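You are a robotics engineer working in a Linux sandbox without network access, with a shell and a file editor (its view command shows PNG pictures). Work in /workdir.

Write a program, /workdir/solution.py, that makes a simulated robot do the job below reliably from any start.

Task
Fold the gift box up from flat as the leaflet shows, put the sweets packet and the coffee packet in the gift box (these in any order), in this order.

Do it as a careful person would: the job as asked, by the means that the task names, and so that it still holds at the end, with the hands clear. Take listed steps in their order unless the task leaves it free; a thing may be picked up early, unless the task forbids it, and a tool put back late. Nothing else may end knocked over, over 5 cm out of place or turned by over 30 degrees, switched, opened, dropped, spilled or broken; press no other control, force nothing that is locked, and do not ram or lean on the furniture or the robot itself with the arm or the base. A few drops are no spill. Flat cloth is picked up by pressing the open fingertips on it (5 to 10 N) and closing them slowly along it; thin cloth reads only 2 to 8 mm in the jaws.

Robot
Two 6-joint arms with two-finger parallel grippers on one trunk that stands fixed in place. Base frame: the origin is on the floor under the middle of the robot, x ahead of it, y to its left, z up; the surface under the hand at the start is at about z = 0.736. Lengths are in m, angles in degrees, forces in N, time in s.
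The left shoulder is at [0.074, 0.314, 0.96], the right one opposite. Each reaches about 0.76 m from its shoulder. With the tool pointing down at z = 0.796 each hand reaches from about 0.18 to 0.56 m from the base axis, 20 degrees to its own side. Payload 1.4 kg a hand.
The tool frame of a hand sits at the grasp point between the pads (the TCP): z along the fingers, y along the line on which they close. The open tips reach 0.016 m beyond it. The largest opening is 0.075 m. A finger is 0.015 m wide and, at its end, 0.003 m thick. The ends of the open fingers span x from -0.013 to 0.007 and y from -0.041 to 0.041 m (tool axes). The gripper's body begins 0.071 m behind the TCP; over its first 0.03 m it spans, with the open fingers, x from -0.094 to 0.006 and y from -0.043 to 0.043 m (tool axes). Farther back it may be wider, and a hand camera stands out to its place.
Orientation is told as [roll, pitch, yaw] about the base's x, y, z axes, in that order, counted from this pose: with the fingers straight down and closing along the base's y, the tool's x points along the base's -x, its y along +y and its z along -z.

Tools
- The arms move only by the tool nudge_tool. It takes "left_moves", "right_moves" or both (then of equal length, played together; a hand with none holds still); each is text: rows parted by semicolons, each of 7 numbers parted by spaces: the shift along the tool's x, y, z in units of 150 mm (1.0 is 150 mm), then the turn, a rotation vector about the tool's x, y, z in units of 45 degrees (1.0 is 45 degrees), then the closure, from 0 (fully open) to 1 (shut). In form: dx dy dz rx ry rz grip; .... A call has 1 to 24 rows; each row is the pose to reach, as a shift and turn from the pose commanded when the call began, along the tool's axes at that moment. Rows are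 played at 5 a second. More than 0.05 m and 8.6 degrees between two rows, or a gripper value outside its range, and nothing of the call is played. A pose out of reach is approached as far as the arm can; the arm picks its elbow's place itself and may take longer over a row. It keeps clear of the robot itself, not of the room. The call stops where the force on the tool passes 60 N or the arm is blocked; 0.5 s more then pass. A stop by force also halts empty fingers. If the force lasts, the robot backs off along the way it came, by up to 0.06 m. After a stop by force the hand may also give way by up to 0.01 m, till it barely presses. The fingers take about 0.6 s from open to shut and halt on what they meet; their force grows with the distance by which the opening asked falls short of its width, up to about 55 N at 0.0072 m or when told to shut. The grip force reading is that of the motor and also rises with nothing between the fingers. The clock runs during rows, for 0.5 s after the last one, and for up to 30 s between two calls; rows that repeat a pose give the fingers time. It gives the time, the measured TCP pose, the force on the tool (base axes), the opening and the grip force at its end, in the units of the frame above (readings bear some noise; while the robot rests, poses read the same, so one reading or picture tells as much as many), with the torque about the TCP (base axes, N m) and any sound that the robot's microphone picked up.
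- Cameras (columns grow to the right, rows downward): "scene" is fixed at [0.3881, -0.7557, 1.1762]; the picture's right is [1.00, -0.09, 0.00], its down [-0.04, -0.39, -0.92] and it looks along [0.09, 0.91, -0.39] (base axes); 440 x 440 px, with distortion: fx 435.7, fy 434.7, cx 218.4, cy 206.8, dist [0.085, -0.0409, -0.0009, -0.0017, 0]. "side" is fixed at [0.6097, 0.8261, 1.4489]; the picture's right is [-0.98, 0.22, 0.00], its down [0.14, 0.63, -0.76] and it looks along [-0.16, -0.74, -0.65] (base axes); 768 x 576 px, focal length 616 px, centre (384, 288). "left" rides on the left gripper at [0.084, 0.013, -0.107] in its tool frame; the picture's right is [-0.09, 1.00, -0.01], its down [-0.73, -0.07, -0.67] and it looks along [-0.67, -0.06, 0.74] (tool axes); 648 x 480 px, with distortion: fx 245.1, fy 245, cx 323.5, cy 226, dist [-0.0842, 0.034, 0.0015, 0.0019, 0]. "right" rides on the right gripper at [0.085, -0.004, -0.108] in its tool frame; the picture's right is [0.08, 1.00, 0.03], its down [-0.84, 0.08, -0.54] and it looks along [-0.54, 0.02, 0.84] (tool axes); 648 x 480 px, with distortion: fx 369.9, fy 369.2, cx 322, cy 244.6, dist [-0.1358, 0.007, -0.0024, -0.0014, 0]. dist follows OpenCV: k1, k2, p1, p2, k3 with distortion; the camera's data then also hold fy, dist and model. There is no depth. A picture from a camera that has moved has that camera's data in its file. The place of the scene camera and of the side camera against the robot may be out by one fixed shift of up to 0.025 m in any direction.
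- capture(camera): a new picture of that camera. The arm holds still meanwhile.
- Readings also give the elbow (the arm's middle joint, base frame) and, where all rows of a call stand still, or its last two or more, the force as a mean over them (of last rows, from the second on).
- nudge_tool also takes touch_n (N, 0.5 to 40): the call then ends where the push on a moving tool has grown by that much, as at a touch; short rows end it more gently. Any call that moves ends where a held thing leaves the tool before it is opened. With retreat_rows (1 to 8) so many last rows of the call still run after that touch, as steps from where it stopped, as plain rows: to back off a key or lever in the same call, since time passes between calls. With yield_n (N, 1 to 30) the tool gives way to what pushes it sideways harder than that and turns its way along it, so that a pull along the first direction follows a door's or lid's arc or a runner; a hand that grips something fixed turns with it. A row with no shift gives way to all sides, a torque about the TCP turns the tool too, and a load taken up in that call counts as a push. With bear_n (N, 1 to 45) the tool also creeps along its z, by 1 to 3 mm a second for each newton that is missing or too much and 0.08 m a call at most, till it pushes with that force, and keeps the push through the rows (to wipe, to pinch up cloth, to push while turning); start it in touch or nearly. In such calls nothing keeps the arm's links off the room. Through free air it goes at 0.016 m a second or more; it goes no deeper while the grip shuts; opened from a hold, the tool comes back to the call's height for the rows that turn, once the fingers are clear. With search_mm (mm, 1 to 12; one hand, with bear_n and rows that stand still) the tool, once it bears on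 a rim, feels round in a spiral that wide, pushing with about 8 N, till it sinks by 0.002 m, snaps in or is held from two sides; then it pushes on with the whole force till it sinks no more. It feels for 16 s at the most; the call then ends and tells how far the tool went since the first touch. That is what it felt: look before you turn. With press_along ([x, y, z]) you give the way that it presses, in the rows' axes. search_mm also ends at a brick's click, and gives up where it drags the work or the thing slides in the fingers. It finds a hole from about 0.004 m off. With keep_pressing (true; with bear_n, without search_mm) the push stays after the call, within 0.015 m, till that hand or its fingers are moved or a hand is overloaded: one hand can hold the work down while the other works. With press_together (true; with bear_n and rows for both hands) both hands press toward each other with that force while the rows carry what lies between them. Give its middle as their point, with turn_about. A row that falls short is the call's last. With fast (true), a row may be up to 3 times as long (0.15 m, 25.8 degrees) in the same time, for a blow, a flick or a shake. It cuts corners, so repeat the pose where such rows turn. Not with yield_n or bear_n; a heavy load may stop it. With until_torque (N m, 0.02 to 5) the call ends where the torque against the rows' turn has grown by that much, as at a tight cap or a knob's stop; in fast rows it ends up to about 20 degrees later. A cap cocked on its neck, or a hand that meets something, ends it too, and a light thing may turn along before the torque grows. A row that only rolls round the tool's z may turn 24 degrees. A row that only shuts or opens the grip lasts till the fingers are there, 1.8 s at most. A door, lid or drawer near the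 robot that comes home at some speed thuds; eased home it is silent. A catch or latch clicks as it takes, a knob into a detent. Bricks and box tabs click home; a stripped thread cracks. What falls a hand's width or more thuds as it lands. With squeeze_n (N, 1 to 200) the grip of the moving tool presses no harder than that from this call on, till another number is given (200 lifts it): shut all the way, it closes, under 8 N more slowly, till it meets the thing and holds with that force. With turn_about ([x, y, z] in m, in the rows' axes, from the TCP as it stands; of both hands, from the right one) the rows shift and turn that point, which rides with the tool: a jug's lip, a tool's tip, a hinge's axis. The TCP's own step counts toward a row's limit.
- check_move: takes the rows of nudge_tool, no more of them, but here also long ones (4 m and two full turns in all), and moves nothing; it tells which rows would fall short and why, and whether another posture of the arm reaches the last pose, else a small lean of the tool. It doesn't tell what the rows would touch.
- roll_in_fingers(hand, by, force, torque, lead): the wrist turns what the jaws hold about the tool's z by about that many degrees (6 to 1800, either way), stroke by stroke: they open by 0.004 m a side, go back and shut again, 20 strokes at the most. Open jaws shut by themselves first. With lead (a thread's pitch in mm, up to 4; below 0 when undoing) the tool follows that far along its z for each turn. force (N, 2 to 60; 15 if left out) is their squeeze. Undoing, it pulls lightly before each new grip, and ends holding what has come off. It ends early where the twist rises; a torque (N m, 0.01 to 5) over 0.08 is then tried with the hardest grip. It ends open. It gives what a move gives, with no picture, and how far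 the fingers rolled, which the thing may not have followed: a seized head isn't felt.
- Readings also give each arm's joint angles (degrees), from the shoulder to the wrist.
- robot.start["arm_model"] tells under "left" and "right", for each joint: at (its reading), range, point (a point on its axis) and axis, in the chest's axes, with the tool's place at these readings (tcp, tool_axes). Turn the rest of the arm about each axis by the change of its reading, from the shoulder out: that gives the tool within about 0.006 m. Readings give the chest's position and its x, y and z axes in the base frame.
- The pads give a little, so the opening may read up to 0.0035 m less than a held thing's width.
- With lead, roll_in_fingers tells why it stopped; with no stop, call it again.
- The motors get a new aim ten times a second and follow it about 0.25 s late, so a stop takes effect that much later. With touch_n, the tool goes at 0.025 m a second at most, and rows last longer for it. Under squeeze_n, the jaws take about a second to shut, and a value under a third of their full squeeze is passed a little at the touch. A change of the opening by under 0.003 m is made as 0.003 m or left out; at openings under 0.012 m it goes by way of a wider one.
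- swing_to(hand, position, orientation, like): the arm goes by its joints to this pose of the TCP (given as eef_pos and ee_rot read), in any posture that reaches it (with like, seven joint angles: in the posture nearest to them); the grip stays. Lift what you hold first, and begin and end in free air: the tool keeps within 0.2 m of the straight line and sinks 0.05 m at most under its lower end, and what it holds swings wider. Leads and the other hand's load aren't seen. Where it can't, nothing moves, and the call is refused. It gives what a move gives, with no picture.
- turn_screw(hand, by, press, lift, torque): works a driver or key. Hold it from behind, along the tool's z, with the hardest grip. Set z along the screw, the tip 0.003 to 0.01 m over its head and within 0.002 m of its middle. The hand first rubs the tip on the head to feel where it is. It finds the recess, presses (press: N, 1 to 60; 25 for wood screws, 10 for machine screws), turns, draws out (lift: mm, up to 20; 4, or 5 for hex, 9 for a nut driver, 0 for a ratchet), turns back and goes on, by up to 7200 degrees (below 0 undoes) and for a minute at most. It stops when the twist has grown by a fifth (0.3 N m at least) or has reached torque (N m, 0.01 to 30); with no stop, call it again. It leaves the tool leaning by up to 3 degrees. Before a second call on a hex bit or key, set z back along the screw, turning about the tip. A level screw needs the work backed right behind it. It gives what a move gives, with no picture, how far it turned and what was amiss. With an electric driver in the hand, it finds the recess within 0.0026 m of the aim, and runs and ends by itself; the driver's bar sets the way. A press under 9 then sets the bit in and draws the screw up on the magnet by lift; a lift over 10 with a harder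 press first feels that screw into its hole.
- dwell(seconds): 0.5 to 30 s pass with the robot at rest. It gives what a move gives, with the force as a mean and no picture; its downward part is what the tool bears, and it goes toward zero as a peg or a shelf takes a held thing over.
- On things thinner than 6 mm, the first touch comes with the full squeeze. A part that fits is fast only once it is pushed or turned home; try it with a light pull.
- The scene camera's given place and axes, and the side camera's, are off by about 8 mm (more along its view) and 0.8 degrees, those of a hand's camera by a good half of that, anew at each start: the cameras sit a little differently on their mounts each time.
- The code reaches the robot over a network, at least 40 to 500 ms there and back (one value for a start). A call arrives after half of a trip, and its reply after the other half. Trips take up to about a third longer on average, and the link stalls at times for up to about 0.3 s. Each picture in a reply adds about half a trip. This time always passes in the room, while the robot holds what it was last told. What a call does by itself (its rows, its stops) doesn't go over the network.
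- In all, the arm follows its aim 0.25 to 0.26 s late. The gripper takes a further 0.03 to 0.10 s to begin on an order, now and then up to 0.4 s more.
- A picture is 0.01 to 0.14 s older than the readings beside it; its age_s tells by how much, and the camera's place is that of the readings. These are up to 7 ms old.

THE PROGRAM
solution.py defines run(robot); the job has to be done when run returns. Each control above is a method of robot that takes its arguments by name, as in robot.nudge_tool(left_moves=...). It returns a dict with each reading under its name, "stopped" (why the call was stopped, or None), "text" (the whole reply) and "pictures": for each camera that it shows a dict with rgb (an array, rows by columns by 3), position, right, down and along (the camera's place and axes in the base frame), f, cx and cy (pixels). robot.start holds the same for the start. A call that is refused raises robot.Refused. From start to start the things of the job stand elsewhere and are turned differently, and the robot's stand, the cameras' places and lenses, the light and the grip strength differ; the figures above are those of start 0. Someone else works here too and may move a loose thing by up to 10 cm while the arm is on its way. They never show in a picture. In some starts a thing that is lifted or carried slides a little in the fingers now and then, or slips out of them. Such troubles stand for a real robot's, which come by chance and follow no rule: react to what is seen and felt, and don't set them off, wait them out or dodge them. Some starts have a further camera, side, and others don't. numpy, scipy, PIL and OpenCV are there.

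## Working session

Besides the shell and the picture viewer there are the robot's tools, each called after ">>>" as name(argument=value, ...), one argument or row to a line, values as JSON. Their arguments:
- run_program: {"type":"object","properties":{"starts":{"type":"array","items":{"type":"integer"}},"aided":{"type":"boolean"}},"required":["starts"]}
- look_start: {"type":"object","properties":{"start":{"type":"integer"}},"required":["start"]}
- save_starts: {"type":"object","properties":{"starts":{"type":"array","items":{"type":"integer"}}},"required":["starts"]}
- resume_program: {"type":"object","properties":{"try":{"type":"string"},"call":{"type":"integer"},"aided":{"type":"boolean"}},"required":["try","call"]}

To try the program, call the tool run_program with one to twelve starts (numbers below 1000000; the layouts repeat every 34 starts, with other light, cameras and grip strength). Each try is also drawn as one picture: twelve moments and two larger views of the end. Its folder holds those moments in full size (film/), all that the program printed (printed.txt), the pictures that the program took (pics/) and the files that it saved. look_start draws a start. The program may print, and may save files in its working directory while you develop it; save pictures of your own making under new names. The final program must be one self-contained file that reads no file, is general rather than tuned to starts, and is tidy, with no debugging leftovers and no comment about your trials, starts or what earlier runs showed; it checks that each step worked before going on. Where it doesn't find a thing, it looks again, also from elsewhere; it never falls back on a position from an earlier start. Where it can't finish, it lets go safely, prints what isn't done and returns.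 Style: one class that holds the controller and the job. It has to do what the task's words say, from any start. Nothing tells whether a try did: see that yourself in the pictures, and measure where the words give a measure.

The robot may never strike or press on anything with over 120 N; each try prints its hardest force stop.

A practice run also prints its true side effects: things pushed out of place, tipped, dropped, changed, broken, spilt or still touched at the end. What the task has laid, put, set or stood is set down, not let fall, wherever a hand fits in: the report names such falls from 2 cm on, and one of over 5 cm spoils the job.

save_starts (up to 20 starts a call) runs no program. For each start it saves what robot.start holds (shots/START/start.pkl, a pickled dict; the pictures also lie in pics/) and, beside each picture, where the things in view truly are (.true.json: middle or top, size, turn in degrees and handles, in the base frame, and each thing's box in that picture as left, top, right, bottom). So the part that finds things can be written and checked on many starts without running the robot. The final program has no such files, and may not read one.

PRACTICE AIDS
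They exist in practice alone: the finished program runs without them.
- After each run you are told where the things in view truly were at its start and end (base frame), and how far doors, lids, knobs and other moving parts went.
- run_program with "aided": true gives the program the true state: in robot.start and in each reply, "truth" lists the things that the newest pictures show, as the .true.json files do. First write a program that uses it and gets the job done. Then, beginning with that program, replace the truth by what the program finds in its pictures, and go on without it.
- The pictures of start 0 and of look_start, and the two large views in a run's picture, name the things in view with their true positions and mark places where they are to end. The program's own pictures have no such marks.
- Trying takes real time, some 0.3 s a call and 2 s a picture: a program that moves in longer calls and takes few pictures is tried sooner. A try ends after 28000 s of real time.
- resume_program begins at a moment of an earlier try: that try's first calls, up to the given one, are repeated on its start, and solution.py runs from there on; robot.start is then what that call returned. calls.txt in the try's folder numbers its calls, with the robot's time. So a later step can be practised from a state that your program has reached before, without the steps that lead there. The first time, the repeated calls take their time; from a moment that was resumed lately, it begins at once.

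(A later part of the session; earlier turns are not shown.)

```bash
cd /workdir && cat src/d_setup.py src/f_job.py
```

```text
    # ---------------------------------------------------------------- looking

    def free_sides(self):
        return [side for side in SIDES if not self.holder or self.holder[0] != side]

    def lookout(self, side, x, y, turn, distance=200):
        """The way point from which a hand's camera sees a spot of the table beside the fingers."""
        spot, in_view = np.array([x, y, self.table()]), np.array([47 - 0.36 * distance, 0, distance])
        return key(spot, self.leaning(side, turn, [spot], in_view), OPEN, point=in_view)

    def withdraw(self, goals):
        """Takes the hands up and to places in free air, and mends aims that have gone astray."""
        for side in goals:
            if carry(self.aim(side).pose, TIP)[2] < self.table() + 70:
                self.rise(side, 90)
        self.travel(goals)
        for side, goal in goals.items():
            if length(self.lag(side)) > 13:
                self.synchronise(side)
                self.move(side, goal, hold=1)

    def stand_aside(self, side):
        self.withdraw({side: self.lookout(side, 390, side * 260, across(side))})

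    def take_views(self, turn=across, ahead=0, apart=110, distance=200):
        """Brings the free hands' cameras to bear on the box and takes pictures with all cameras."""
        x, y = np.clip(self.place()[:2], (340, -120), (470, 120))
        self.withdraw({side: self.lookout(side, x + ahead, y + side * apart, turn(side), distance)
                       for side in self.free_sides()})
        self.views = [self.capture(name) for name in self.fixed_cameras + self.free_sides()]

    def look(self, **viewpoint):
        """Brings the estimate of the box up to date; failing that, searches more widely from elsewhere."""
        self.take_views(**viewpoint)
        if self.fit_box(0.68):
            return
        for ahead, enough in ((-40, 0.62), (40, 0.5)):
            self.take_views(lambda side: across(side, 10) if self.holder else facing(0, 10), ahead, 150)
            if self.fit_box(enough) if self.holder else self.fit_box(enough, 240, 88):
                return
            for crease in set(CREASES) - set(sum(self.doubts, ())):
                if self.angle(*crease) > 3:
                    self.doubt([crease], [self.angle(*crease)], range(0, 120, 4))
        raise RuntimeError("the box is not to be seen")

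    def glance(self):
        """Checks, with the hands where they are, that the box still stands in its place."""
        self.views = [self.capture(name) for name in (*self.fixed_cameras, *SIDES)]
        self.fit_box(0.55)

    def fit_box(self, enough, *search, **options):
        """Fits the estimate to the newest views, and takes that back if too few rims bear it out."""
        before = self.state.copy(), self.covariance.copy(), self.doubts
        if self.locate_box(*search, **options) > enough:
            if self.holder:
                self.anchor = (self.place() - carry(self.tool(self.holder[0]), TIP))[:2]
            return True
        self.state, self.covariance, self.doubts = before
        return False

    def calibrate(self):
        """Finds the blank, and learns from it how the cameras and the joint readings are off."""
        for side in SIDES:
            self.synchronise(side)
        self.assume("box", (420, 0, 0), (100, 100, 30))
        self.views = [self.view(name, self.robot.start["pictures"][name]) for name in self.fixed_cameras]
        for ahead, apart in ((0, 130), (-60, 200), (60, 200)):
            self.state[SLOT["box"]] = self.match_box(self.views, 260, 90)[0]
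            self.take_views(lambda side: facing(0, 10), ahead, apart)
            if self.fit_box(0.55, aligning=True):
                break
        else:
            raise RuntimeError("the flat box is not to be seen")
        self.look(turn=lambda side: facing(-side * 45, 28), ahead=50, apart=70, distance=130)
        self.look(turn=lambda side: rot(-side * 30 * X) @ facing(0), ahead=-40, apart=110, distance=140)
        self.look(turn=lambda side: facing(-side * 60), apart=130, distance=110)

    def find_packet(self, name):
        """Finds a packet in the newest views, or else by looking over the table."""
        for x, y in [(None, None)] * bool(self.views) + [(430, 290), (300, 250), (520, 200)]:
            if x:
                self.withdraw({side: self.lookout(side, x, side * y, facing(0, 10)) for side in SIDES})
                self.views = [self.capture(camera) for camera in (*self.fixed_cameras, *SIDES)]
            places = [self.locate_packet(name, self.views, (440, side * 290, 0), 310) for side in SIDES]
            place, score = max(places, key=lambda found: found[1])
            if score > 0.28 * len(self.views):
                self.packets[name] = place
                return
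        raise RuntimeError(f"the {name} packet is not to be seen")

    def seen_in_box(self, name):
        """Tells whether the hands' newest views show the top of a packet inside the folded box."""
        if len(self.locked) < 2:
            return False
        top = np.array(list(product((-0.5, 0.5), (-0.5, 0.5), [1]))) * PACKETS[name] + CARD * Z
        place, score = self.match([view for view in self.views if view.name in SIDES], name, [top],
                                  self.place(), 90, 90, cell=2)
        x, y, _ = carry(inverse(self.on_table(self.place())), place)
        self.note(f"inbox {name} {score:.2f} {x:.0f} {y:.0f}", LEFT)
        if score < 0.5 or abs(x) > WALL_CREASE - 15 or abs(y) > END_CREASE - 20:
            return False
        self.packets[name] = place
        return True

    def look_round(self):
        """Brings the box and both packets up to date."""
        self.look()
        self.packed = set(filter(self.seen_in_box, PACKETS))
        for name in PACKETS:
            if name not in self.packed:
                self.find_packet(name)

    def note_table_edge(self):
        """Where no edge shows, the table reaches almost as near to the robot as the things that lie on it."""
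        corners = carry(self.on_table(self.place()), np.vstack([panel.corners for panel in PANELS.values()]))
        resting = np.vstack([corners, *self.packets.values()])
        nearest = np.min(resting[:, 0] + 0.18 * np.abs(resting[:, 1]))
        clearness, x, slope = self.locate_table_edge(230, max(250, nearest + 80))
        self.table_edge = x + 60 * abs(slope) + 3 if clearness > 0.27 else nearest + 30

    # ---------------------------------------------------------------- making room

    def drag(self, side, start, end, press=0):
        """Brings the shut fingertips down at one place and draws them to another."""
        turn = self.leaning(side, facing(-side * 60, 15), [start, start + 55 * Z, end])
        self.withdraw({side: key(end + 80 * Z, turn, 0)})
        self.move(side, key(start + 55 * Z, turn), free=True)
        self.move(side, key(start, turn), key(start, turn, force=-press * Z), key(end, turn, force=-press * Z),
                  step=10, hold=1)
        self.note("dragged", side)
        self.move(side, key(end - self.lag(side), turn), key(end + 10 * unit(start - end) + 20 * Z, turn))

    def pull_blank_nearer(self):
        """Slides the blank by a press on its middle or, if the fingers slip, by the edge of its end."""
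        before = self.place()
        side = LEFT if before[1] > 0 else RIGHT
        self.stand_aside(-side)
        goal = self.station(side * max(60, self.sideways()))
        start, end = (carry(self.on_table(place), CARD * Z) for place in (before, goal))
        self.drag(side, start, end + 30 * unit(end - start), press=10)
        self.state[SLOT["box"][:2]] = (before + goal)[:2] / 2
        self.look()
        if length(self.place() - before) < 15:
            self.stand_aside(-side)
            self.drag(side, *carry(self.on_table(self.place()), [(85, side * 195, 0), (-15, side * 185, 0)]), press=6)
            self.look()

    def station(self, y=0, reserve=70):
        """The place at which the box is worked on: within easy reach, its floor on the table."""
        return np.array([np.clip(self.table_edge + reserve, 390, 380 + reserve), y, 0])

    def sideways(self):
        """The farther out the box has to stay, the nearer it is drawn to the hand that raises a wall."""
        return 50 + 1.7 * (self.station()[0] - 390)

    def clear_of_work(self):
        """How far to the side a packet must keep from the middle to be out of the hands' way."""
        return max(315, 255 + self.sideways())

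    def in_the_way(self, name):
        corners = np.array(list(product((-0.5, 0.5), repeat=3))) * PACKETS[name]
        return np.abs(carry(self.on_table(self.packets[name]), corners)[:, 1]).min() < self.clear_of_work()

    def put_aside(self, name, side):
        """Sets the held packet down out of the hands' way and within easy reach."""
        start = self.packets[name]
        spot = np.array([max(390, self.table_edge + 130), side * (self.clear_of_work() + 53), 0])
        corner = np.array([spot[0], *start[1:]] if start[0] > spot[0] else [start[0] + 25, spot[1], start[2]])
        self.bring(name, side, [(start, 10), (corner, 10), (spot, 10)])
        self.set_down(name, side, spot, 0)
        self.look_under_hand(name, side)

    # ---------------------------------------------------------------- the packets

    @staticmethod
    def grasp_pitch(place):
        """Close to the robot's stand, the hand has to lean the other way to keep its camera clear of it."""
        return np.interp(place[0], (215, 345), (-20, 20))

    def grasp(self, side, place):
        """A way point with the jaws astride a packet, if the hand reaches one; turns the place to match."""
        bearing = np.arctan2(*(place - self.arms[side].points[0])[1::-1]) / RAD
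        place[2] = (place[2] - bearing + 90) % 180 - 90 + bearing
        for pitch in self.grasp_pitch(place) + (0, -10, -20, 10):
            way_point = key(np.r_[place[:2], self.table() + 9], facing(place[2], pitch), OPEN)
            if self.reaches(side, way_point, raised(way_point, 80)):
                return way_point
        return None

    def pull_nearer(self, name, side):
        """Hooks the shut fingers behind a packet and draws it toward the shoulder."""
        place = self.packets[name]
        way = (self.arms[side].points[0] - place) * (1, 1, 0)
        depth = np.abs(rot(-place[2] * Z) @ unit(way)) @ PACKETS[name] / 2
        behind = np.r_[place[:2], self.table() + 14] - unit(way) * (depth + 18)
        self.drag(side, behind, behind + unit(way) * (length(way) - 420))
        self.views = []
        self.find_packet(name)

    def look_under_hand(self, name, side):
        """Finds a packet anew with the camera of the hand over it; tells how far it was from its place."""
        self.state[SLOT["play", side]] = 0
        before = self.packets[name]
        self.packets[name], score = self.locate_packet(name, [self.capture(side)], before, 40)
        if score < 0.35:
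            self.views = []
            self.find_packet(name)
            return np.inf
        return length((self.packets[name] - before)[:2])

    def pick_up(self, name):
        """Takes hold of a packet, and tells with which hand."""
        for _ in range(6):
            side = LEFT if self.packets[name][1] > 0 else RIGHT
            grasp = self.grasp(side, self.packets[name])
            self.stand_aside(-side)
            if not grasp:
                self.pull_nearer(name, side)
                continue
            self.withdraw({side: self.lookout(side, 400, self.packets[name][1], facing(0, 10))})
            self.travel({side: raised(grasp, 65)})
            if self.look_under_hand(name, side) < 15 and self.grasp(side, self.packets[name]):
                break
        else:
            raise RuntimeError(f"the {name} packet cannot be reached")
        grasp = self.grasp(side, self.packets[name])
        self.travel({side: raised(grasp, 55)})
        self.move(side, raised(grasp, 36), free=True)
        self.move(side, raised(grasp, 10), step=8, hold=1)
        self.note('lowered', side)
        if self.lag(side)[2] < -7:
            raise RuntimeError(f"a finger came down on the {name} packet")
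        self.move(side, grasp, step=8)
        self.grip(side, 0, squeeze_n=12)
        self.note("gripped", side)
        if self.width(side) < 20:
            raise RuntimeError(f"the {name} packet is not in the jaws")
        self.carried = inverse(self.on_table(self.packets[name])) @ grasp.pose
        return side

    def bring(self, name, side, stops, **options):
        """Carries the held packet through places, each at its height over the table."""
        self.move(side, *(self.aim(side, pose=pose(height * Z) @ self.on_table(place) @ self.carried)
                          for place, height in stops), **options)
        self.packets[name] = np.array(stops[-1][0], float)
        if self.width(side) < 20:
            raise RuntimeError(f"the {name} packet has slipped out")

    def set_down(self, name, side, place, height):
        self.bring(name, side, [(place, height - 4)], step=5, hold=1)
        self.note("set down", side)
        self.carried = None
        self.grip(side, min(OPEN, self.width(side) + 16))
        self.rise(side, 75)
        self.grip(side, OPEN)

    def pack(self, name):
        """Lays a packet across the free half of the box, or aside if the hand leans too far to fit in."""
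        side = half = self.pick_up(name)
        if self.grasp_pitch(self.packets[name]) < 10:
            self.put_aside(name, side)
            return
        for other in self.packed:
            half = -np.sign(carry(inverse(self.on_table(self.place())), self.packets[other])[1])

        def along_box(y):
            return np.r_[carry(self.on_table(self.place()), y * Y)[:2], self.place()[2]]

        self.glance()
        beside = along_box(side * 190)
        self.bring(name, side, [(np.r_[beside[0], self.packets[name][1:]], 10), (beside, 10), (beside, 78)])
        self.bring(name, side, [(along_box(half * 45), 78)], free=True)
        self.glance()
        self.bring(name, side, [(along_box(half * 45), 78), (along_box(half * 45), 12)], step=12)
        self.set_down(name, side, along_box(half * 45), CARD)
        self.look_round()

    # ---------------------------------------------------------------- the job

    def let_go(self):
        """Opens both hands and takes them up and apart, whatever they were doing; a holding hand goes last."""
        order = sorted(SIDES, key=lambda side: side not in self.free_sides())
        self.holder = self.carried = None
        for side in order * 2:
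            tool = self.tool(side)
            tip, turn = carry(tool, TIP), tool[:3, :3]
            opening, missing = min(OPEN, self.width(side) + 24), self.table() + 95 - tip[2]
            above = tip + missing * Z
            if missing > 15:
                try:
                    self.move(side, key(tip, turn), *[key(tip, turn, opening)] * 4, key(above, turn),
                              key(above + 50 * side * Y * (side * tip[1] < 250), turn), step=15, squeeze_n=200)
                except RuntimeError as trouble:
                    print(f"While letting go: {trouble}")
        for side in SIDES:
            self.synchronise(side)
        for crease in filter(lambda name: name[0] in ("wall", "ear") and self.angle(*name) > 20, PANELS):
            self.doubt([crease], [self.angle(*crease)], range(0, 130, 3))

    def achieve(self, goal, done, action, tries=4):
        """Repeats an action until its goal is seen to be reached."""
        for _ in range(tries):
            if done():
                return
            try:
                action()
            except RuntimeError as trouble:
                print(f"Setback with {goal}: {trouble}")
                self.let_go()
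                self.look_round()
        if not done():
            raise RuntimeError(f"{goal} did not succeed")

    def prepare(self):
        self.calibrate()
        self.look_round()
        self.note_table_edge()

    def make_room(self):
        for name in PACKETS:
            self.achieve(f"putting the {name} aside", lambda: not self.in_the_way(name),
                         lambda: self.put_aside(name, self.pick_up(name)))
        self.look()

    def raise_walls(self):
        self.achieve("raising the long walls", lambda: all(map(self.stands, WALLS)), self.raise_wall, 20)
        self.achieve("creasing the near wall", lambda: self.angle("wall", NEAR) > 80, lambda: self.push_wall_over(NEAR))

    def fold_ears(self, *sides):
        for wall, side in ((FAR, LEFT), (NEAR, LEFT), (NEAR, RIGHT), (FAR, RIGHT)):
            if side in (sides or SIDES):
                self.achieve(f"folding the {WALL_NAME[wall]} {SIDE_NAME[side]} ear",
                             lambda: self.angle("ear", wall, side) > 72, lambda: self.fold_ear(wall, side))

    def fold_ends(self):
        for side in (RIGHT, LEFT):
            self.clicks = 0
            self.achieve(f"locking the {SIDE_NAME[side]} end", lambda: side in self.locked, lambda: self.lock_end(side))
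        self.release()

    def pack_packets(self):
        self.achieve("packing the packets", lambda: len(self.packed) == len(PACKETS),
                     lambda: self.pack(next(name for name in PACKETS if name not in self.packed)), 10)

    def work(self):
        steps = [self.prepare, self.make_room, self.raise_walls, self.fold_ears, self.fold_ends, self.pack_packets]
        try:
            while steps:
                steps[0]()
                steps.pop(0)
            print("The box is folded and both packets are in it.")
        except RuntimeError as trouble:
            self.let_go()
            print(f"Stopped: {trouble}. Not done: " + ", ".join(step.__name__.replace("_", " ") for step in steps))


def run(robot):
    GiftBoxPacker(robot).work()
```

```bash
cd /workdir && cat src/c_sight.py
```

```text
    # ---------------------------------------------------------------- the estimate

    def table(self):
        return self.state[SLOT["table"]][0]

    def angle(self, *crease):
        return self.state[SLOT[crease]][0]

    def place(self):
        """The x, y and yaw of the box."""
        return self.state[SLOT["box"]]

    def on_table(self, place):
        return pose((place[0], place[1], self.table()), rot(place[2] * Z))

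    def assume(self, name, value, spread):
        """Replaces what is known of a quantity."""
        slot = SLOT[name]
        self.state[slot] = value
        self.covariance[slot] = self.covariance[:, slot] = 0
        self.covariance[slot, slot] = np.square(spread)

    def doubt(self, creases, likely, possible):
        """Notes that some creases have been worked on: the next look tries all their possible angles."""
        if not self.is_locked(creases[0]):
            self.doubts[tuple(creases)] = possible
            for crease, angle in zip(creases, likely):
                self.assume(crease, angle, 30)

    def is_locked(self, crease):
        """The tabs of an end hold its own creases, and those of the long walls."""
        return bool(self.locked) if crease[0] == "wall" else crease[-1] in self.locked

    def note_locked(self, side):
        self.locked.add(side)
        self.doubts = {creases: angles for creases, angles in self.doubts.items() if not self.is_locked(creases[0])}
        for crease in filter(self.is_locked, CREASES):
            self.assume(crease, {"top": 83, "inner": 96}.get(crease[0], 89), 1)

    def panel_frames(self):
        """The frame of each panel, and the twists by which the estimated quantities move it."""
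        box = self.on_table(self.place())
        twists = np.zeros((len(self.state), 6))
        twists[SLOT["box"]] = slide_twists(X), slide_twists(Y), turn_twists(box[:3, 3], Z)
        twists[SLOT["table"]] = slide_twists(Z)
        found = {"floor": (box, twists)}
        for name, panel in list(PANELS.items())[1:]:
            frame, twists = found[panel.parent][0], found[panel.parent][1].copy()
            twists[SLOT[name]] = turn_twists(carry(frame, panel.point), frame[:3, :3] @ panel.axis)
            found[name] = frame @ hinged(panel.point, panel.axis * self.angle(*name)), twists
        return [np.array(part) for part in zip(*found.values())]

    def camera(self, view):
        """The true frame of a view's camera, and the twists by which the estimated quantities move it."""
        frame, twists = view.frame, np.zeros((len(self.state), 6))
        if view.name in SIDES:
            joints = view.joints + self.offsets(view.name) + self.state[SLOT["play", view.name]]
            tool, joint_twists = self.forward(view.name, joints)
            frame = tool @ self.arms[view.name].camera
            twists[SLOT["offsets", view.name]] = twists[SLOT["play", view.name]] = joint_twists
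        shift, turn = self.state[SLOT["mount", view.name]].reshape(2, 3)
        frame = frame @ pose(shift, rot(turn))
        axes = frame[:3, :3].T
        twists[SLOT["mount", view.name]] = *slide_twists(axes), *turn_twists(frame[:3, 3], axes)
        return frame, twists

    def update(self, prior, findings, reach):
        """One robust least-squares step from the prior state; gives the covariance that goes with it."""
        slopes, errors, spreads = (np.concatenate([getattr(finding, name) for finding in findings])
                                   for name in ("slopes", "errors", "spreads"))
        weighted = slopes.T / (spreads ** 2 * (1 + (errors / (reach / 4 + spreads / 4)) ** 2))
        known = np.linalg.inv(self.covariance)
        covariance = np.linalg.inv(known + weighted @ slopes)
        self.state += covariance @ (weighted @ errors - known @ (self.state - prior))
        return (covariance + covariance.T) / 2

    # ---------------------------------------------------------------- pictures

    def capture(self, name):
        camera = SIDE_NAME.get(name, name)
        return self.view(name, self.listen(self.robot.capture(camera=camera))["pictures"][camera])

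    def view(self, name, picture):
        """The lens and place of a picture, and maps of its colours relative to the grey of the table."""
        view = SimpleNamespace(
            name=name, tips=None, distortion=picture.get("dist", np.zeros(5)),
            focal=np.array([picture["f"], picture.get("fy", picture["f"])]),
            centre=np.array([picture["cx"], picture["cy"]]),
            frame=pose_from_axes(picture["position"], [picture[axis] for axis in ("right", "down", "along")]))
        if name in SIDES:
            tool = view.frame @ inverse(self.arms[name].camera)
            view.joints = self.backward(name, tool, self.read_joints(name), 0)[0]
        rgb = cv2.GaussianBlur(np.float32(picture["rgb"]), (0, 0), 0.7)
        if name not in SIDES:
            self.black_out_arms(view, rgb)
        grid = np.array([list(product(range(300, 600, 10), range(-450, 450, 10), [self.table()]))])
        greys = sample(rgb, project(view, self.camera(view)[0], grid))[0]
        greys = greys[(greys[:, 0] < 1.35 * greys[:, 1]) & (greys[:, 1] > 45)]
        if len(greys) > 60:
            self.whites[name] = np.median(greys[greys[:, 1] > 0.6 * np.percentile(greys[:, 1], 80)], axis=0)
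        red, green, blue = np.moveaxis(rgb / self.whites.get(name, 150), -1, 0)
        view.light = np.maximum(red, green)
        view.chroma = red - green
        view.tones = np.log(green + 0.15), 4.5 * np.log((red + 0.15) / (blue + 0.15))
        redness = view.chroma / (red + green + 0.12)
        blueness = (blue - green) / (blue + green + 0.12)
        lit = view.light > 0.3

        def evidence(mask):
            return np.float32(np.where(mask, 1, -1 * lit))

        def patches(mask):
            return cv2.morphologyEx(np.uint8(mask), cv2.MORPH_CLOSE, disc(2))

        pink = (redness < 0.36) & (blueness > -0.2 * redness) & (blueness < 1.4 * redness) & (red > 0.4)
        view.colours = {"box": evidence(redness > 0.29),
                        "sweets": sum(evidence(patches(pink & (redness > least))) for least in (0.033, 0.06)) / 2,
                        "coffee": evidence(patches((redness < -0.055) & (blueness < 0.04)))}
        around = disc(4 if name in SIDES else 2)
        closed = cv2.morphologyEx(redness, cv2.MORPH_CLOSE, around)
        brighter = cv2.morphologyEx(green, cv2.MORPH_TOPHAT, around) / (green + 0.05)
        view.cuts = np.minimum((closed - redness) / (np.abs(closed) + 0.05), brighter) * (closed > 0.29)
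        if name in SIDES and self.table_edge is None:
            view.tips = self.find_fingertips(view)
        return view

    def black_out_arms(self, view, rgb):
        """Darkens the arms' links in a fixed camera's picture, so that they do not pass for table."""
        camera = self.camera(view)[0]
        for side in SIDES:
            tool, (_, shoulder, elbow, wrist, *_), axes = self.skeleton(side, self.read_joints(side))
            forearm = elbow + FOREARM_OFFSET * np.cross(unit(wrist - elbow), axes[2])
            links = np.linspace((shoulder, forearm, wrist), (elbow, wrist, carry(tool, -80 * Z)), 12)
            for point in np.vstack(links[1:-1]):
                radius = 42 * view.focal[0] / max(100, carry(inverse(camera), point)[2])
                cv2.circle(rgb, np.int32(project(view, camera, point)).tolist(), int(radius), 0, -1)

    def find_fingertips(self, view):
        """The pixels of the two dark, open fingertips in a hand's picture."""
        mount = self.arms[view.name].camera
        size = int(view.focal[0] * 0.14)
        tips = []
        for left, top in np.int32(project(view, mount, TIP_CORNERS) - size):
            window = view.light[max(top, 0):top + 3 * size, max(left, 0):left + 2 * size]
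            if window.shape != (3 * size, 2 * size):
                return None
            dark, bright = np.percentile(window[2 * size:], 15), np.percentile(window[:size // 2], 30)
            mask = cv2.morphologyEx(np.uint8(window < (dark + bright) / 2), cv2.MORPH_OPEN, np.ones((3, 3)))
            count, labels, stats, _ = cv2.connectedComponentsWithStats(mask)
            if count < 2 or bright < dark + 0.25:
                return None
            rows, columns = np.nonzero(labels == 1 + stats[1:, cv2.CC_STAT_AREA].argmax())
            if rows.min() < 3:
                return None
            tips.append((left + columns[rows <= rows.min() + 2].mean(), top + rows.min() - 0.5))
        return np.array(tips)

    @staticmethod
    def point_finding(view, camera, points, pixels, twists, spread):
        """How far some points lie from the pixels at which they were seen."""
        shown = project(view, camera, points)
        slopes = np.stack([project(view, camera, points + axis) - shown for axis in (X, Y, Z)], -1).reshape(-1, 3)
        good = (length(slopes) > 0) & (length(slopes) < 100) & (pixels.ravel() > -1000)
        return SimpleNamespace(slopes=(wrenches(np.repeat(points, 2, axis=0), unit(slopes)) @ twists.T)[good],
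                               errors=(pixels - shown).ravel()[good] / length(slopes[good]),
                               spreads=np.full(good.sum(), spread))

    def fingertip_finding(self, view):
        camera, twists = self.camera(view)
        slot = SLOT["mount", view.name]
        shift, turn = self.state[slot].reshape(2, 3)
        tool = camera @ inverse(self.arms[view.name].camera @ pose(shift, rot(turn)))
        twists[np.setdiff1d(range(len(twists)), slot)] = 0
        return self.point_finding(view, camera, carry(tool, TIP_CORNERS), view.tips, -twists, 1.5)

    def edge_finding(self, view, reach, skipped=()):
        """How far the visible rims of the box lie from the picture's edges.

        Against the table a rim shows as a step out of the red, against other card as the light line
        of its cut edge.
        """
        frames, twists = self.panel_frames()
        camera, camera_twists = self.camera(view)
        eye = camera[:3, 3]
        turns = frames[RIM.panel, :3, :3]
        points = np.einsum("nij,nj->ni", turns, RIM.place) + frames[RIM.panel, :3, 3]
        along, normal, sight = np.einsum("nij,nj->ni", turns, RIM.along), turns[:, :, 2], unit(eye - points)
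        front = np.sign(np.sum(normal * sight, axis=1, keepdims=True))
        outward = unit(np.cross(along, sight)) * front
        distance = length(eye - points)
        beside = points + outward * np.maximum(4.5, 3 * distance / view.focal[0])[:, None]
        backed = np.isfinite(self.first_hit(frames, eye, beside))
        cut_shows = RIM.cut & (np.sum(np.cross(along, normal) * sight, axis=1) > 0.3)
        trusted = np.array([not set(panel.creases) & set(skipped) for panel in PANELS.values()])
        used = (self.first_hit(frames, eye, points) > distance - 2.5) & (cut_shows | ~backed) & trusted[RIM.panel]
        points = points + CARD / 2 * normal * front * ~backed[:, None]

        pixels = project(view, camera, points)
        direction = project(view, camera, points + outward) - pixels
        scale = np.clip(length(direction), 0.1, 5)
        span = int(min(2 * reach * scale.max(), 90)) + 3
        steps = np.arange(-span, span + 1) / 2

        def profile(image, shift=0):
            return sample(image, pixels[:, None] + unit(direction)[:, None] * (steps + shift)[:, None])

        colour = view.colours["box"]
        fall = (profile(view.chroma, -1) - profile(view.chroma, 1)) / (np.abs(profile(view.chroma, -3)) + 0.05)
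        fall *= (profile(colour, -3) > 0.5) & (profile(colour, 3) < -0.5)
        share = np.abs(steps) / np.maximum(reach * scale, 1.5)[:, None]
        response = np.where(backed[:, None], profile(view.cuts), fall / 2) * (share <= 1) * (1 - 0.3 * share)
        found = used & (response.max(axis=1) > 0.1)
        in_sight = (np.abs(profile(colour, -3) * profile(colour, 3)) > 0.2)[:, span]
        missed = used & ~found & in_sight
        slopes = np.einsum("nk,nsk->ns", wrenches(points, outward)[found], twists[RIM.panel[found]] - camera_twists)
        return SimpleNamespace(slopes=slopes, errors=(steps[response.argmax(axis=1)] / scale)[found],
                               spreads=3 * np.hypot(0.6 / scale[found], 0.7),
                               found=found.sum(), missed=np.where(backed, 0.3, 1)[missed].sum())

    @staticmethod
    def first_hit(frames, eye, points):
        """How far rays from an eye toward some points go until they meet a panel."""
        nearest, rays = np.full(len(points), np.inf), unit(points - eye)
        for frame, panel in zip(frames, PANELS.values()):
            start, ways = carry(inverse(frame), eye), rays @ frame[:3, :3]
            distance = (CARD / 2 - start[2]) / (ways[:, 2] + 1e-12)
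            inward = np.cross(Z, np.roll(panel.corners, -1, axis=0) - panel.corners)
            inside = ((start + ways * distance[:, None]) @ inward.T >= np.sum(panel.corners * inward, axis=1)).all(1)
            nearest = np.where(inside & (distance > 0), np.minimum(nearest, distance), nearest)
        return nearest

    def match(self, views, colour, solids, guess, span, turn_span, cell=4):
        """The place near a guess at which a thing best covers its colour, and how well (1 for each view)."""
        extent = length(np.vstack(solids)).max()
        size, shifts = int((extent + 120) / cell), int(span / cell)
        steps = np.arange(-size - shifts, size + shifts + 1) * cell
        grid = np.concatenate(np.meshgrid(guess[0] + steps, guess[1] + steps, self.table()), axis=-1)
        cameras = [self.camera(view)[0] for view in views]
        maps = [sample(view.colours[colour], project(view, camera, grid)) for view, camera in zip(views, cameras)]
        best, best_score = guess, -np.inf
        for yaw in guess[2] + np.linspace(-turn_span, turn_span, 2 * int(turn_span * RAD * extent / cell / 3.5) + 3):
            scores = 0
            for camera, evidence in zip(cameras, maps):
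                eye, stencil = camera[:3, 3], np.zeros((2 * size + 1,) * 2, np.float32)
                for solid in solids:
                    rays = carry(self.on_table((*guess[:2], yaw)), solid) - eye
                    shadow = eye + rays * (self.table() - eye[2]) / np.minimum(rays[:, 2:], -20)
                    corners = np.int32(((shadow[:, :2] - guess[:2]) / cell + size) * 16)
                    cv2.fillConvexPoly(stencil, cv2.convexHull(corners), 1, shift=4)
                stencil = 2 * stencil - cv2.dilate(stencil, disc(extent / 7 / cell))
                scores = scores + cv2.matchTemplate(evidence, stencil / np.abs(stencil).sum(), cv2.TM_CCORR)
            _, score, _, cells = cv2.minMaxLoc(scores)
            if score > best_score:
                best, best_score = np.r_[guess[:2] + (np.array(cells) - shifts) * cell, yaw], score
        return best, best_score

    def match_box(self, views, span, turn_span):
        frames = self.panel_frames()[0]
        solids = [carry(inverse(frames[0]) @ frame, panel.corners) for frame, panel in zip(frames, PANELS.values())]
        return self.match(views, "box", solids, self.place(), span, turn_span)

    def locate_box(self, span=120, turn_span=24, aligning=False):
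        """Fits the estimate to the newest views, and tells what share of the box's rims they show.

        While the cameras are still being aligned, each view is first searched by itself.
        """
        for side in SIDES:
            self.assume(("play", side), 0, FIRST_SPREAD[SLOT["play", side]])
        for crease in CREASES:
            self.covariance[SLOT[crease], SLOT[crease]] += 9 * (self.angle(*crease) > 3 and not self.is_locked(crease))
        self.assume("box", self.match_box(self.views, span, turn_span)[0], (50, 50, 20))
        prior = self.state.copy()

        def refine(reach, skipped=()):
            edges = [self.edge_finding(view, reach, skipped) for view in self.views]
            tips = [self.fingertip_finding(view) for view in self.views if view.tips is not None]
            return self.update(prior, edges + tips, reach)

        def tally(slot=None, angles=None):
            if slot is not None:
                self.state[slot] = angles
            edges = [self.edge_finding(view, 3) for view in self.views]
            return np.sum([(finding.found, finding.missed) for finding in edges], axis=0)

        if aligning:
            self.update(prior, [self.outline_finding(view) for view in self.views], 200)
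            for reach in (24, 18, 14):
                refine(reach)
        for reach in (10, 7):
            refine(reach, sum(self.doubts, ()))
        for creases, possible in self.doubts.items():
            slot = np.concatenate([SLOT[crease] for crease in creases])
            self.state[slot] = prior[slot] = max(possible, key=lambda angles: tally(slot, angles) @ (1, -1))
        self.doubts = {}
        self.covariance = [refine(reach) for reach in (6, 4, 3)][-1]
        found, missed = tally()
        return found / (found + missed + 10)

    def outline_finding(self, view):
        """How far the blank lies from where one view alone shows it."""
        seen, score = self.match_box([view], 100, 10)
        camera, camera_twists = self.camera(view)
        frames, twists = self.panel_frames()
        corners = PANELS["floor"].corners
        return self.point_finding(view, camera, carry(frames[0], corners),
                                  project(view, camera, carry(self.on_table(seen), corners)),
                                  twists[0] - camera_twists, 4 if score > 0.3 else 100)

    def locate_table_edge(self, nearest, farthest):
        """Finds the line along the table across which its colour changes most: how clearly, its x, its slope."""
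        xs, ys = np.meshgrid(np.arange(nearest - 4, farthest + 4, 2), np.arange(-500, 500, 8))
        lines = []
        for slope in np.arange(-0.22, 0.22, 0.01):
            grid, scores = np.dstack([xs + slope * ys, ys, np.full(xs.shape, self.table())]), 0
            for view in self.views:
                pixels = project(view, self.camera(view)[0], grid)
                tones = np.dstack([cv2.medianBlur(sample(tone, pixels), 5) for tone in view.tones])
                table, no_card = sample(view.colours["box"] < 0, pixels), sample(view.colours["box"] < 1, pixels)
                step = np.clip(length(tones[:, 4:] - tones[:, :-4]) - 0.1, 0, 0.3)
                scores = scores + np.mean(step * table[:, 4:] * no_card[:, :-4], axis=0)
            scores = np.convolve(scores, np.ones(3) / 3, "same")
            lines.append((scores.max(), xs[0, 2 + scores.argmax()], slope))
        return max(lines)

    def locate_packet(self, name, views, guess, span):
        """Where the views show a packet best, and how well."""
        solid = np.array(list(product((-0.5, 0.5), (-0.5, 0.5), (0, 1)))) * PACKETS[name]
        rough = self.match(views, name, [solid], np.array(guess, float), span, 90)[0]
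        closer = self.match(views, name, [solid], rough, 24, 90, cell=2)[0]
        return self.match(views, name, [solid], closer, 6, 9, cell=1)
```

```bash
cd /workdir && cat dev/exp.py dev/devrun.py dev/res.py dev/pry.py dev/sum.py dev/sol_dev.py dev/final.sh dev/build.sh dev/ed.py; ls runs | tail -30
```

```text
from prog import *
import cfg
def pry(s,side,wall,S=12,shift=0,press=30,top=15,margin=4,r0=2.5,yaw=0,pitch=0,hold=4,fx=0,p2=34,y=45,tag=''):
    def st():
        x=carry(inverse(s.on_table(s.place()))@s.tool(side),fingertip(side*wall,s.width(side)))
        return f" o{abs(x[0]):.0f},{x[2]:.0f} w{s.width(side):.0f} a{s.true_angles()['wall',wall]:.0f}"
    beyond = WALL_CREASE + WALL_HEIGHT + margin
    base=rot(yaw*Z)@across(side,pitch)
    landing = rot(wall * r0 * Y) @ base
    over = s.at((wall * beyond, side * y, 10), landing, OPEN, point=fingertip(side * wall, OPEN))
    landed = s.at((wall * (beyond - OPEN / 2), side * y, CARD / 2), landing, force=-3 * Z)
    s.travel({side: raised(over, 30)})
    s.move(side, over, step=10, free=True)
    s.move(side, landed, changed(landed, force=-press * Z+fx*X,point=fingertip(-side*wall,2*shift)), step=4, force_step=6)
    o=f'{SIDE_NAME[side][0]}{wall} {tag}:'+st()
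    s.move(side, s.aim(side, opening=45), hold=hold, squeeze_n=S)
    o+=' |'+st(); w=s.width(side)
    rolls = [s.at((wall*(126-w),side*y,CARD),rot(-wall*roll*Y)@base,force=-p2*Z,point=fingertip(-side*wall,w)) for roll in np.arange(0, top+.1, 3)]
    for i in range(2,len(rolls)):
        s.move(side,*rolls[i*(i>2):i+1]); o+=f" w{s.width(side):.0f} a{s.true_angles()['wall',wall]:.0f}"
    s.move(side, raised(rolls[len(rolls)//2], 0), turn_step=5)
    s.move(side, raised(s.aim(side), 3), force_step=8)
    s.grip(side, OPEN,squeeze_n=200); s.rise(side,25)
    s.state[SLOT['box']]=s.true_place()+s.err
    s.log(o+f" rest{s.true_angles()['wall',wall]:.0f}")
def variants(s):
    options = []
    for turned in (True, False):
        s.turn_frame_round()
        options += [(s.strain(side, wall), turned, side, wall) for side, wall in product(SIDES, WALLS)]
    strain, turned, side, wall = min(options)
    if turned: s.turn_frame_round()
    s.stand_aside(-side)
    for v in cfg.V:
        if v=='swap': side=-side; s.stand_aside(-side); continue
        pry(s,side,wall,tag=v,**eval(f'dict({v})'))
"""logging / resuming subclass"""
import sys,os,pickle,copy,time,glob,importlib,traceback,builtins
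sys.path.insert(0,'/workdir/dev')
import prog
from prog import *
import cfg
I=lambda v:str(np.round(v).astype(int).tolist()).replace(' ','')
ORDER=[('wall',-1),('wall',1)]+[c for s in SIDES for c in(('ear',-1,s),('ear',1,s),('outer',s),('top',s),('inner',s))]
def fmt(a):
    g=lambda i,j:','.join('-' if a.get(c) is None else f'{a[c]:.{cfg.DEC if c[0] in ("outer","top","inner") and a[c]>30 else 0}f}' for c in ORDER[i:j]).replace('-0','0')
    return f"W[{g(0,2)}] L[{g(2,4)}|{g(4,7)}] R[{g(7,9)}|{g(9,12)}]".replace('|0,0,0','').replace(' L[0,0]','').replace(' R[0,0]','')
class Spy:
    def __init__(s,robot,dev): s._r=robot; s._d=dev; s.start=robot.start; s.Refused=robot.Refused
    def __getattr__(s,n):
        def f(**k):
            r=getattr(s._r,n)(**k); s._d.heard(r); return r
        return f
class Dev(GiftBoxPacker):
    def __init__(s,robot):
        s.f=open('log.txt','a'); s.th={}; s.names={}; s.fresh=set(); s.stage=0; s.nlook=0; s.t0=time.time(); s.states=[]
        prog.print=lambda *a:s.log('PRINT',*a)
        if robot.start['time']>0.05:
            S=pickle.load(open('/workdir/tmp/state.pkl','rb')); s.carried=None; s.__dict__.update(S); s.robot=Spy(robot,s); s.views=[]; s.log('resumed',S['reading']['time'],robot.start['time'])
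        else:
            super().__init__(Spy(robot,s))
        n=int(os.getcwd().rsplit('start',1)[1]) if 'start' in os.getcwd() else 0
        if cfg.NOSIDE(n): s.fixed_cameras=['scene']
        s.log('cams',s.fixed_cameras); s.heard(robot.start)
    def log(s,*a): print(*a,file=s.f); s.f.flush()
    def heard(s,r):
        if 'truth' in r:
            s.fresh={t['name'] for t in r['truth']}; s.th.update({t['name']:t for t in r['truth']})
        for l in r['text'].split('\n'):
            if not l.startswith(('left_','right_','chest','time','left joints','right joints','taken','stops so far')): s.log('   !!',l[:200])
    def true_place(s):
        t=s.th['gift box']; y0=s.place()[2]; y=t['yaw']-90; a,c='gift box left outer wall','gift box right outer wall'
        if a in s.fresh and c in s.fresh:
            d=np.array(s.th[a]['pivot'])-s.th[c]['pivot']; y=np.degrees(np.arctan2(d[1],d[0]))-90
        return np.array([t['centre'][0]*1e3,t['centre'][1]*1e3,(y-y0+90)%180-90+y0])
    def true_angles(s):
        B=inverse(s.on_table(s.true_place())); o={}
        for n,t in s.th.items():
            if 'now' not in t: continue
            if n in s.fresh:
                x,y=(int(v) for v in np.sign(carry(B,np.array(t['pivot'])*1e3)[:2]))
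                s.names[n]=('ear',x,y) if 'ear' in n else ('outer',y) if 'outer' in n else ('top',y) if 'top' in n else ('inner',y) if 'inner' in n else ('wall',x)
            if n in s.names: o[s.names[n]]=t['now']
        return o
    def note(s,tag,side):
        s.keep(tag,False); o=f"  {len(s.states)-1}[{tag}] {s.reading['time']:.0f}s "; B=s.on_table(s.place())
        if 'gift box' in s.th: o+=f"m{I(s.true_place()+s.err-s.place())}"+(f" tilt{s.th['gift box']['tilt']}" if s.th['gift box']['tilt'] else '')+' '+fmt(s.true_angles())
        s.log(o+f" |{SIDE_NAME[side][0]} {I(carry(inverse(B)@s.tool(side),s.arms[side].point))} lag{I(s.lag(side))} F{I(s.read(side,'force'))} w{s.width(side):.0f}")
        if tag in cfg.SNAP: s.robot.capture(camera=s.fixed_cameras[-1])
    def view(s,name,picture):
        v=super().view(name,picture); v.pic={**picture,'rgb':cv2.imencode('.png',picture['rgb'])[1]}
        v.arm=copy.deepcopy(s.arms.get(name)); return v
    def snapshot(s):
        d={k:v for k,v in vars(s).items() if k not in('robot','f','views','states','t0')}; d['reading']={k:v for k,v in s.reading.items() if k!='pictures'}; return copy.deepcopy(d)
    def record(s,kind,views,args,snap):
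        s.nlook+=1; pickle.dump(dict(kind=kind,snap=snap,args=args,pics=[(v.name,v.pic,v.arm) for v in views]),open(f'look{s.nlook:03d}.pkl','wb'))
    def locate_box(s,*a,**k):
        s.record('box',s.views,(a,k),s.snapshot()); q=super().locate_box(*a,**k); o=f"look{s.nlook} {s.reading['time']:.0f}s q{q:.2f} {I(s.place())} {fmt({c:s.angle(*c) for c in ORDER})}"
        if 'gift box' in s.th:
            s.err=s.place()-s.true_place(); T=s.true_angles(); o+=f" err{I(s.err)} z{s.table()-s.th['gift box']['foot_top_z'][0]*1e3:.0f}"
            if max([abs(s.angle(*c)-v) for c,v in T.items()]+[0])>4: o+=' TRUE '+fmt(T)
            if cfg.TRUTH:
                for c,v in T.items(): s.state[SLOT[c]]=v
                q=1
        s.log(o); return q
    def perr(s,name):
        t=s.th.get(name+' packet')
        if not t: return ''
        d=s.packets[name]-[t['centre'][0]*1e3,t['centre'][1]*1e3,t['yaw']]; d[2]=(d[2]+90)%180-90; return f'err{I(d)}'+(f" tilt{t['tilt']}" if t['tilt'] else '')
    def locate_packet(s,name,views,*a):
        s.record('packet',views,(name,a),s.snapshot()); o=super().locate_packet(name,views,*a); s.scores=getattr(s,'scores',[])[-1:]+[round(o[1]/len(views),2)]; return o
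    def find_packet(s,name): super().find_packet(name); s.log(f'find{s.nlook}',name,I(s.packets[name]),s.scores,s.perr(name))
    def look_under_hand(s,name,side):
        o=super().look_under_hand(name,side); s.log(f'under{s.nlook}',name,I(s.packets[name]),s.scores[-1],s.perr(name)); return o
    def note_table_edge(s): super().note_table_edge(); s.log('edge',round(s.table_edge),'offsets',*[s.offsets(h).round(1) for h in SIDES],*[I(s.state[SLOT['mount',h]][:3]) for h in SIDES])
    def keep(s,goal,say=True):
        f=open('states.pkl','ab'); pickle.dump(s.snapshot(),f); f.close(); s.states.append(goal)
        if say: s.log(f'== {len(s.states)-1} {goal}')
    def achieve(s,goal,done,action,*a):
        def act():
            s.keep(goal)
            if s.states.count(goal)>(12 if 'rais' in goal else 4): raise KeyError('dev limit')
            action()
        return super().achieve(goal,done,act,*a)
    def work(s):
        names=['prepare','make_room','raise_walls','fold_ears','fold_ends','pack_packets']
        try:
            if cfg.EXP:
                import exp; getattr(exp,cfg.EXP)(s)
                if not cfg.GO_ON: return
            while s.stage<len(names):
                getattr(s,names[s.stage])(); s.stage+=1
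                if names[s.stage-1]==cfg.STOP: s.keep('end'); break
            s.log('DONE')
        except RuntimeError as e: s.log('GAVE UP',e); s.let_go()
        except KeyError as e: s.log('GAVE UP',e)
        except Exception: s.log(traceback.format_exc()[-900:])
        s.log(f"time {s.reading['time']:.0f} real {time.time()-s.t0:.0f} cpu {time.process_time():.0f}")
"""res.py RUN K: prepare resuming from snapshot K"""
import sys,pickle; sys.path.insert(0,'/workdir/dev')
run,k=sys.argv[1],int(sys.argv[2]); f=open(f'/workdir/runs/{run}/states.pkl','rb'); S=pickle.load(f)
if isinstance(S,list): S=S[k][1]
else:
    for _ in range(k): S=pickle.load(f)
pickle.dump(S,open('/workdir/tmp/state.pkl','wb')); t=S['reading']['time']
L=[l.split() for l in open(f'/workdir/runs/{run}/calls.txt') if l[0].isdigit()]
print('time',t,[l for l in L if abs(float(l[1])-t)<0.35 and 'capture' not in l])
import sys,re,glob
for f in sorted(glob.glob(f'/workdir/runs/{sys.argv[1]}/log.txt')):
    L=open(f).read().split('\n'); o=f'{f[15:17]}_{f[23:-8]}'
    def P(l):
        m=re.search(r'\|(.) \[(-?\d+),(-?\d+),(-?\d+)\] lag\[(-?\d+),\S+ F\S+ w(\d+)',l); return m[1],*map(int,m.groups()[1:])
    L=[l for l in L if '!!' not in l]
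    for i,l in enumerate(L):
        if '[landed]' in l and '[sq]' in L[i+1]:
            h,x,y,z,lx,w=P(l); _,x2,_,z2,lx2,w2=P(L[i+1]); s=1 if x>0 else -1
            o+=f" {h}{'F' if s>0 else 'N'}(o{abs(x)+w/2:.0f} z{z} l{lx*s}>o{abs(x2)+w2/2:.0f} w{w2}"
            if '[roll]' in L[i+2]:
                W=re.search(r'W\[(-?\d+),(-?\d+)',L[i+2]); a=int(W[1+(s>0)]); o+=f">w{P(L[i+2])[5]} {a}"+('' if a>25 else ' X')
            else: o+=' X'
            o+=')'
    if len(o)>8: print(o)
"""sum.py RUN [start k0 k1]: brief summary of all logs of a run, or the lines between snapshots"""
import sys,glob,re
run=sys.argv[1]
if len(sys.argv)>2:
    L=open(f'/workdir/runs/{run}_start{sys.argv[2]}/log.txt').read().split('\n'); a,b=int(sys.argv[3]),int(sys.argv[4]); k=-1; last={}
    for l in L:
        m=re.match(r'(?:== |  )(\d+)[ \[]',l)
        if m: k=int(m[1])
        if a<=k<=b and 'left the tool' not in l:
            if not l.startswith('look'):
                for t in 'WLR':
                    m=re.search(r' '+t+r'\[[^]]*\]',l)
                    if m:
                        if last.get(t)==m[0]: l=l.replace(m[0],'')
                        last[t]=m[0]
            print(re.sub(r' \d+s ',' ',l)[:210])
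    sys.exit()
for d in sorted(glob.glob(f'/workdir/runs/{run}_*')):
    o=[]; qs=[]; last=None
    for l in open(d+'/log.txt'):
        l=l.strip()
        if l.startswith('=='):
            w=l.split(); g=w[2][:4]+''.join(x[0] for x in w[4:]); o.append(f'{w[1]}' if g==last else f'{g}:{w[1]}'); last=g
        elif l.startswith('look'): qs.append(float(re.search(r' q(\S+)',l)[1]))
        elif l.startswith('!!'):
            if 'left the tool' not in l: o.append('<'+re.sub(r'hand out of reach, approached as far as the arm can: rows? [\d, ]+|; the commanded pose.*','',l[3:])[:90]+'>')
        elif l.startswith('PRINT'): o.append('{'+l.split(':',1)[-1].strip()[:60]+'}')
        elif l.startswith('edge'): o.append(' '.join(l.split()[:2]))
        elif l.startswith(('GAVE','DONE','time','Traceback','File')) or 'Error' in l: o.append(l[:110])
    c=[]
    for x in o:
        if not c or c[-1]!=x: c.append(x)
    print(d.split('start')[-1]+':',' '.join(c)[:1500],f'qmin {min(qs+[1]):.2f}')
import sys; sys.path.insert(0,'/workdir/dev')
from devrun import Dev
def run(robot):
    Dev(robot).work()
#!/bin/bash
# builds the standalone solution.py
cd /workdir; dev/build.sh; grep -v '^\s*self\.note(' dev/prog.py > solution.py; python3 -c "import ast;ast.parse(open('solution.py').read())"; python3 -m pyflakes solution.py 2>/dev/null; wc -l solution.py; awk 'length>120{print FILENAME":"FNR": "length}' solution.py
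#!/bin/bash
cd /workdir; cat src/[a-z]_*.py > dev/prog.py; python3 -c "import ast;ast.parse(open('dev/prog.py').read())"
import glob
def rep(a,b,n=1):
    hits=[f for f in sorted(glob.glob('/workdir/src/*.py')) if a in open(f).read()]
    c=sum(open(f).read().count(a) for f in hits)
    if c!=n: print('!! MISMATCH',c,repr(a[:70])); return
    for f in hits: s=open(f).read(); open(f,'w').write(s.replace(a,b))
def method(name,text):
    """replace a whole method (or delete it with text='')"""
    import re
    for f in sorted(glob.glob('/workdir/src/*.py')):
        s=open(f).read(); m=re.search(r'(    @staticmethod\n)?    def '+name+r'\(.*?(?=\n    (def |@|# ---)|\n\ndef |\Z)',s,re.S)
        if m: open(f,'w').write(s[:m.start()]+(text.strip('\n')+'\n' if text else '')+(s[m.end()+(not text):] or ('\n' if text else ''))); return
    print('!! NO METHOD',name)
058_start51
058_start59
058_start70
059_start59
060_start59
061_start59
062_start59
063_start1
063_start10
063_start11
063_start12
063_start13
063_start9
064_start9
065_start14
065_start15
065_start16
065_start18
065_start35
065_start43
066_start20
066_start22
066_start27
066_start32
066_start33
066_start53
067_start22
068_start22
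069_start22
070_start22
```

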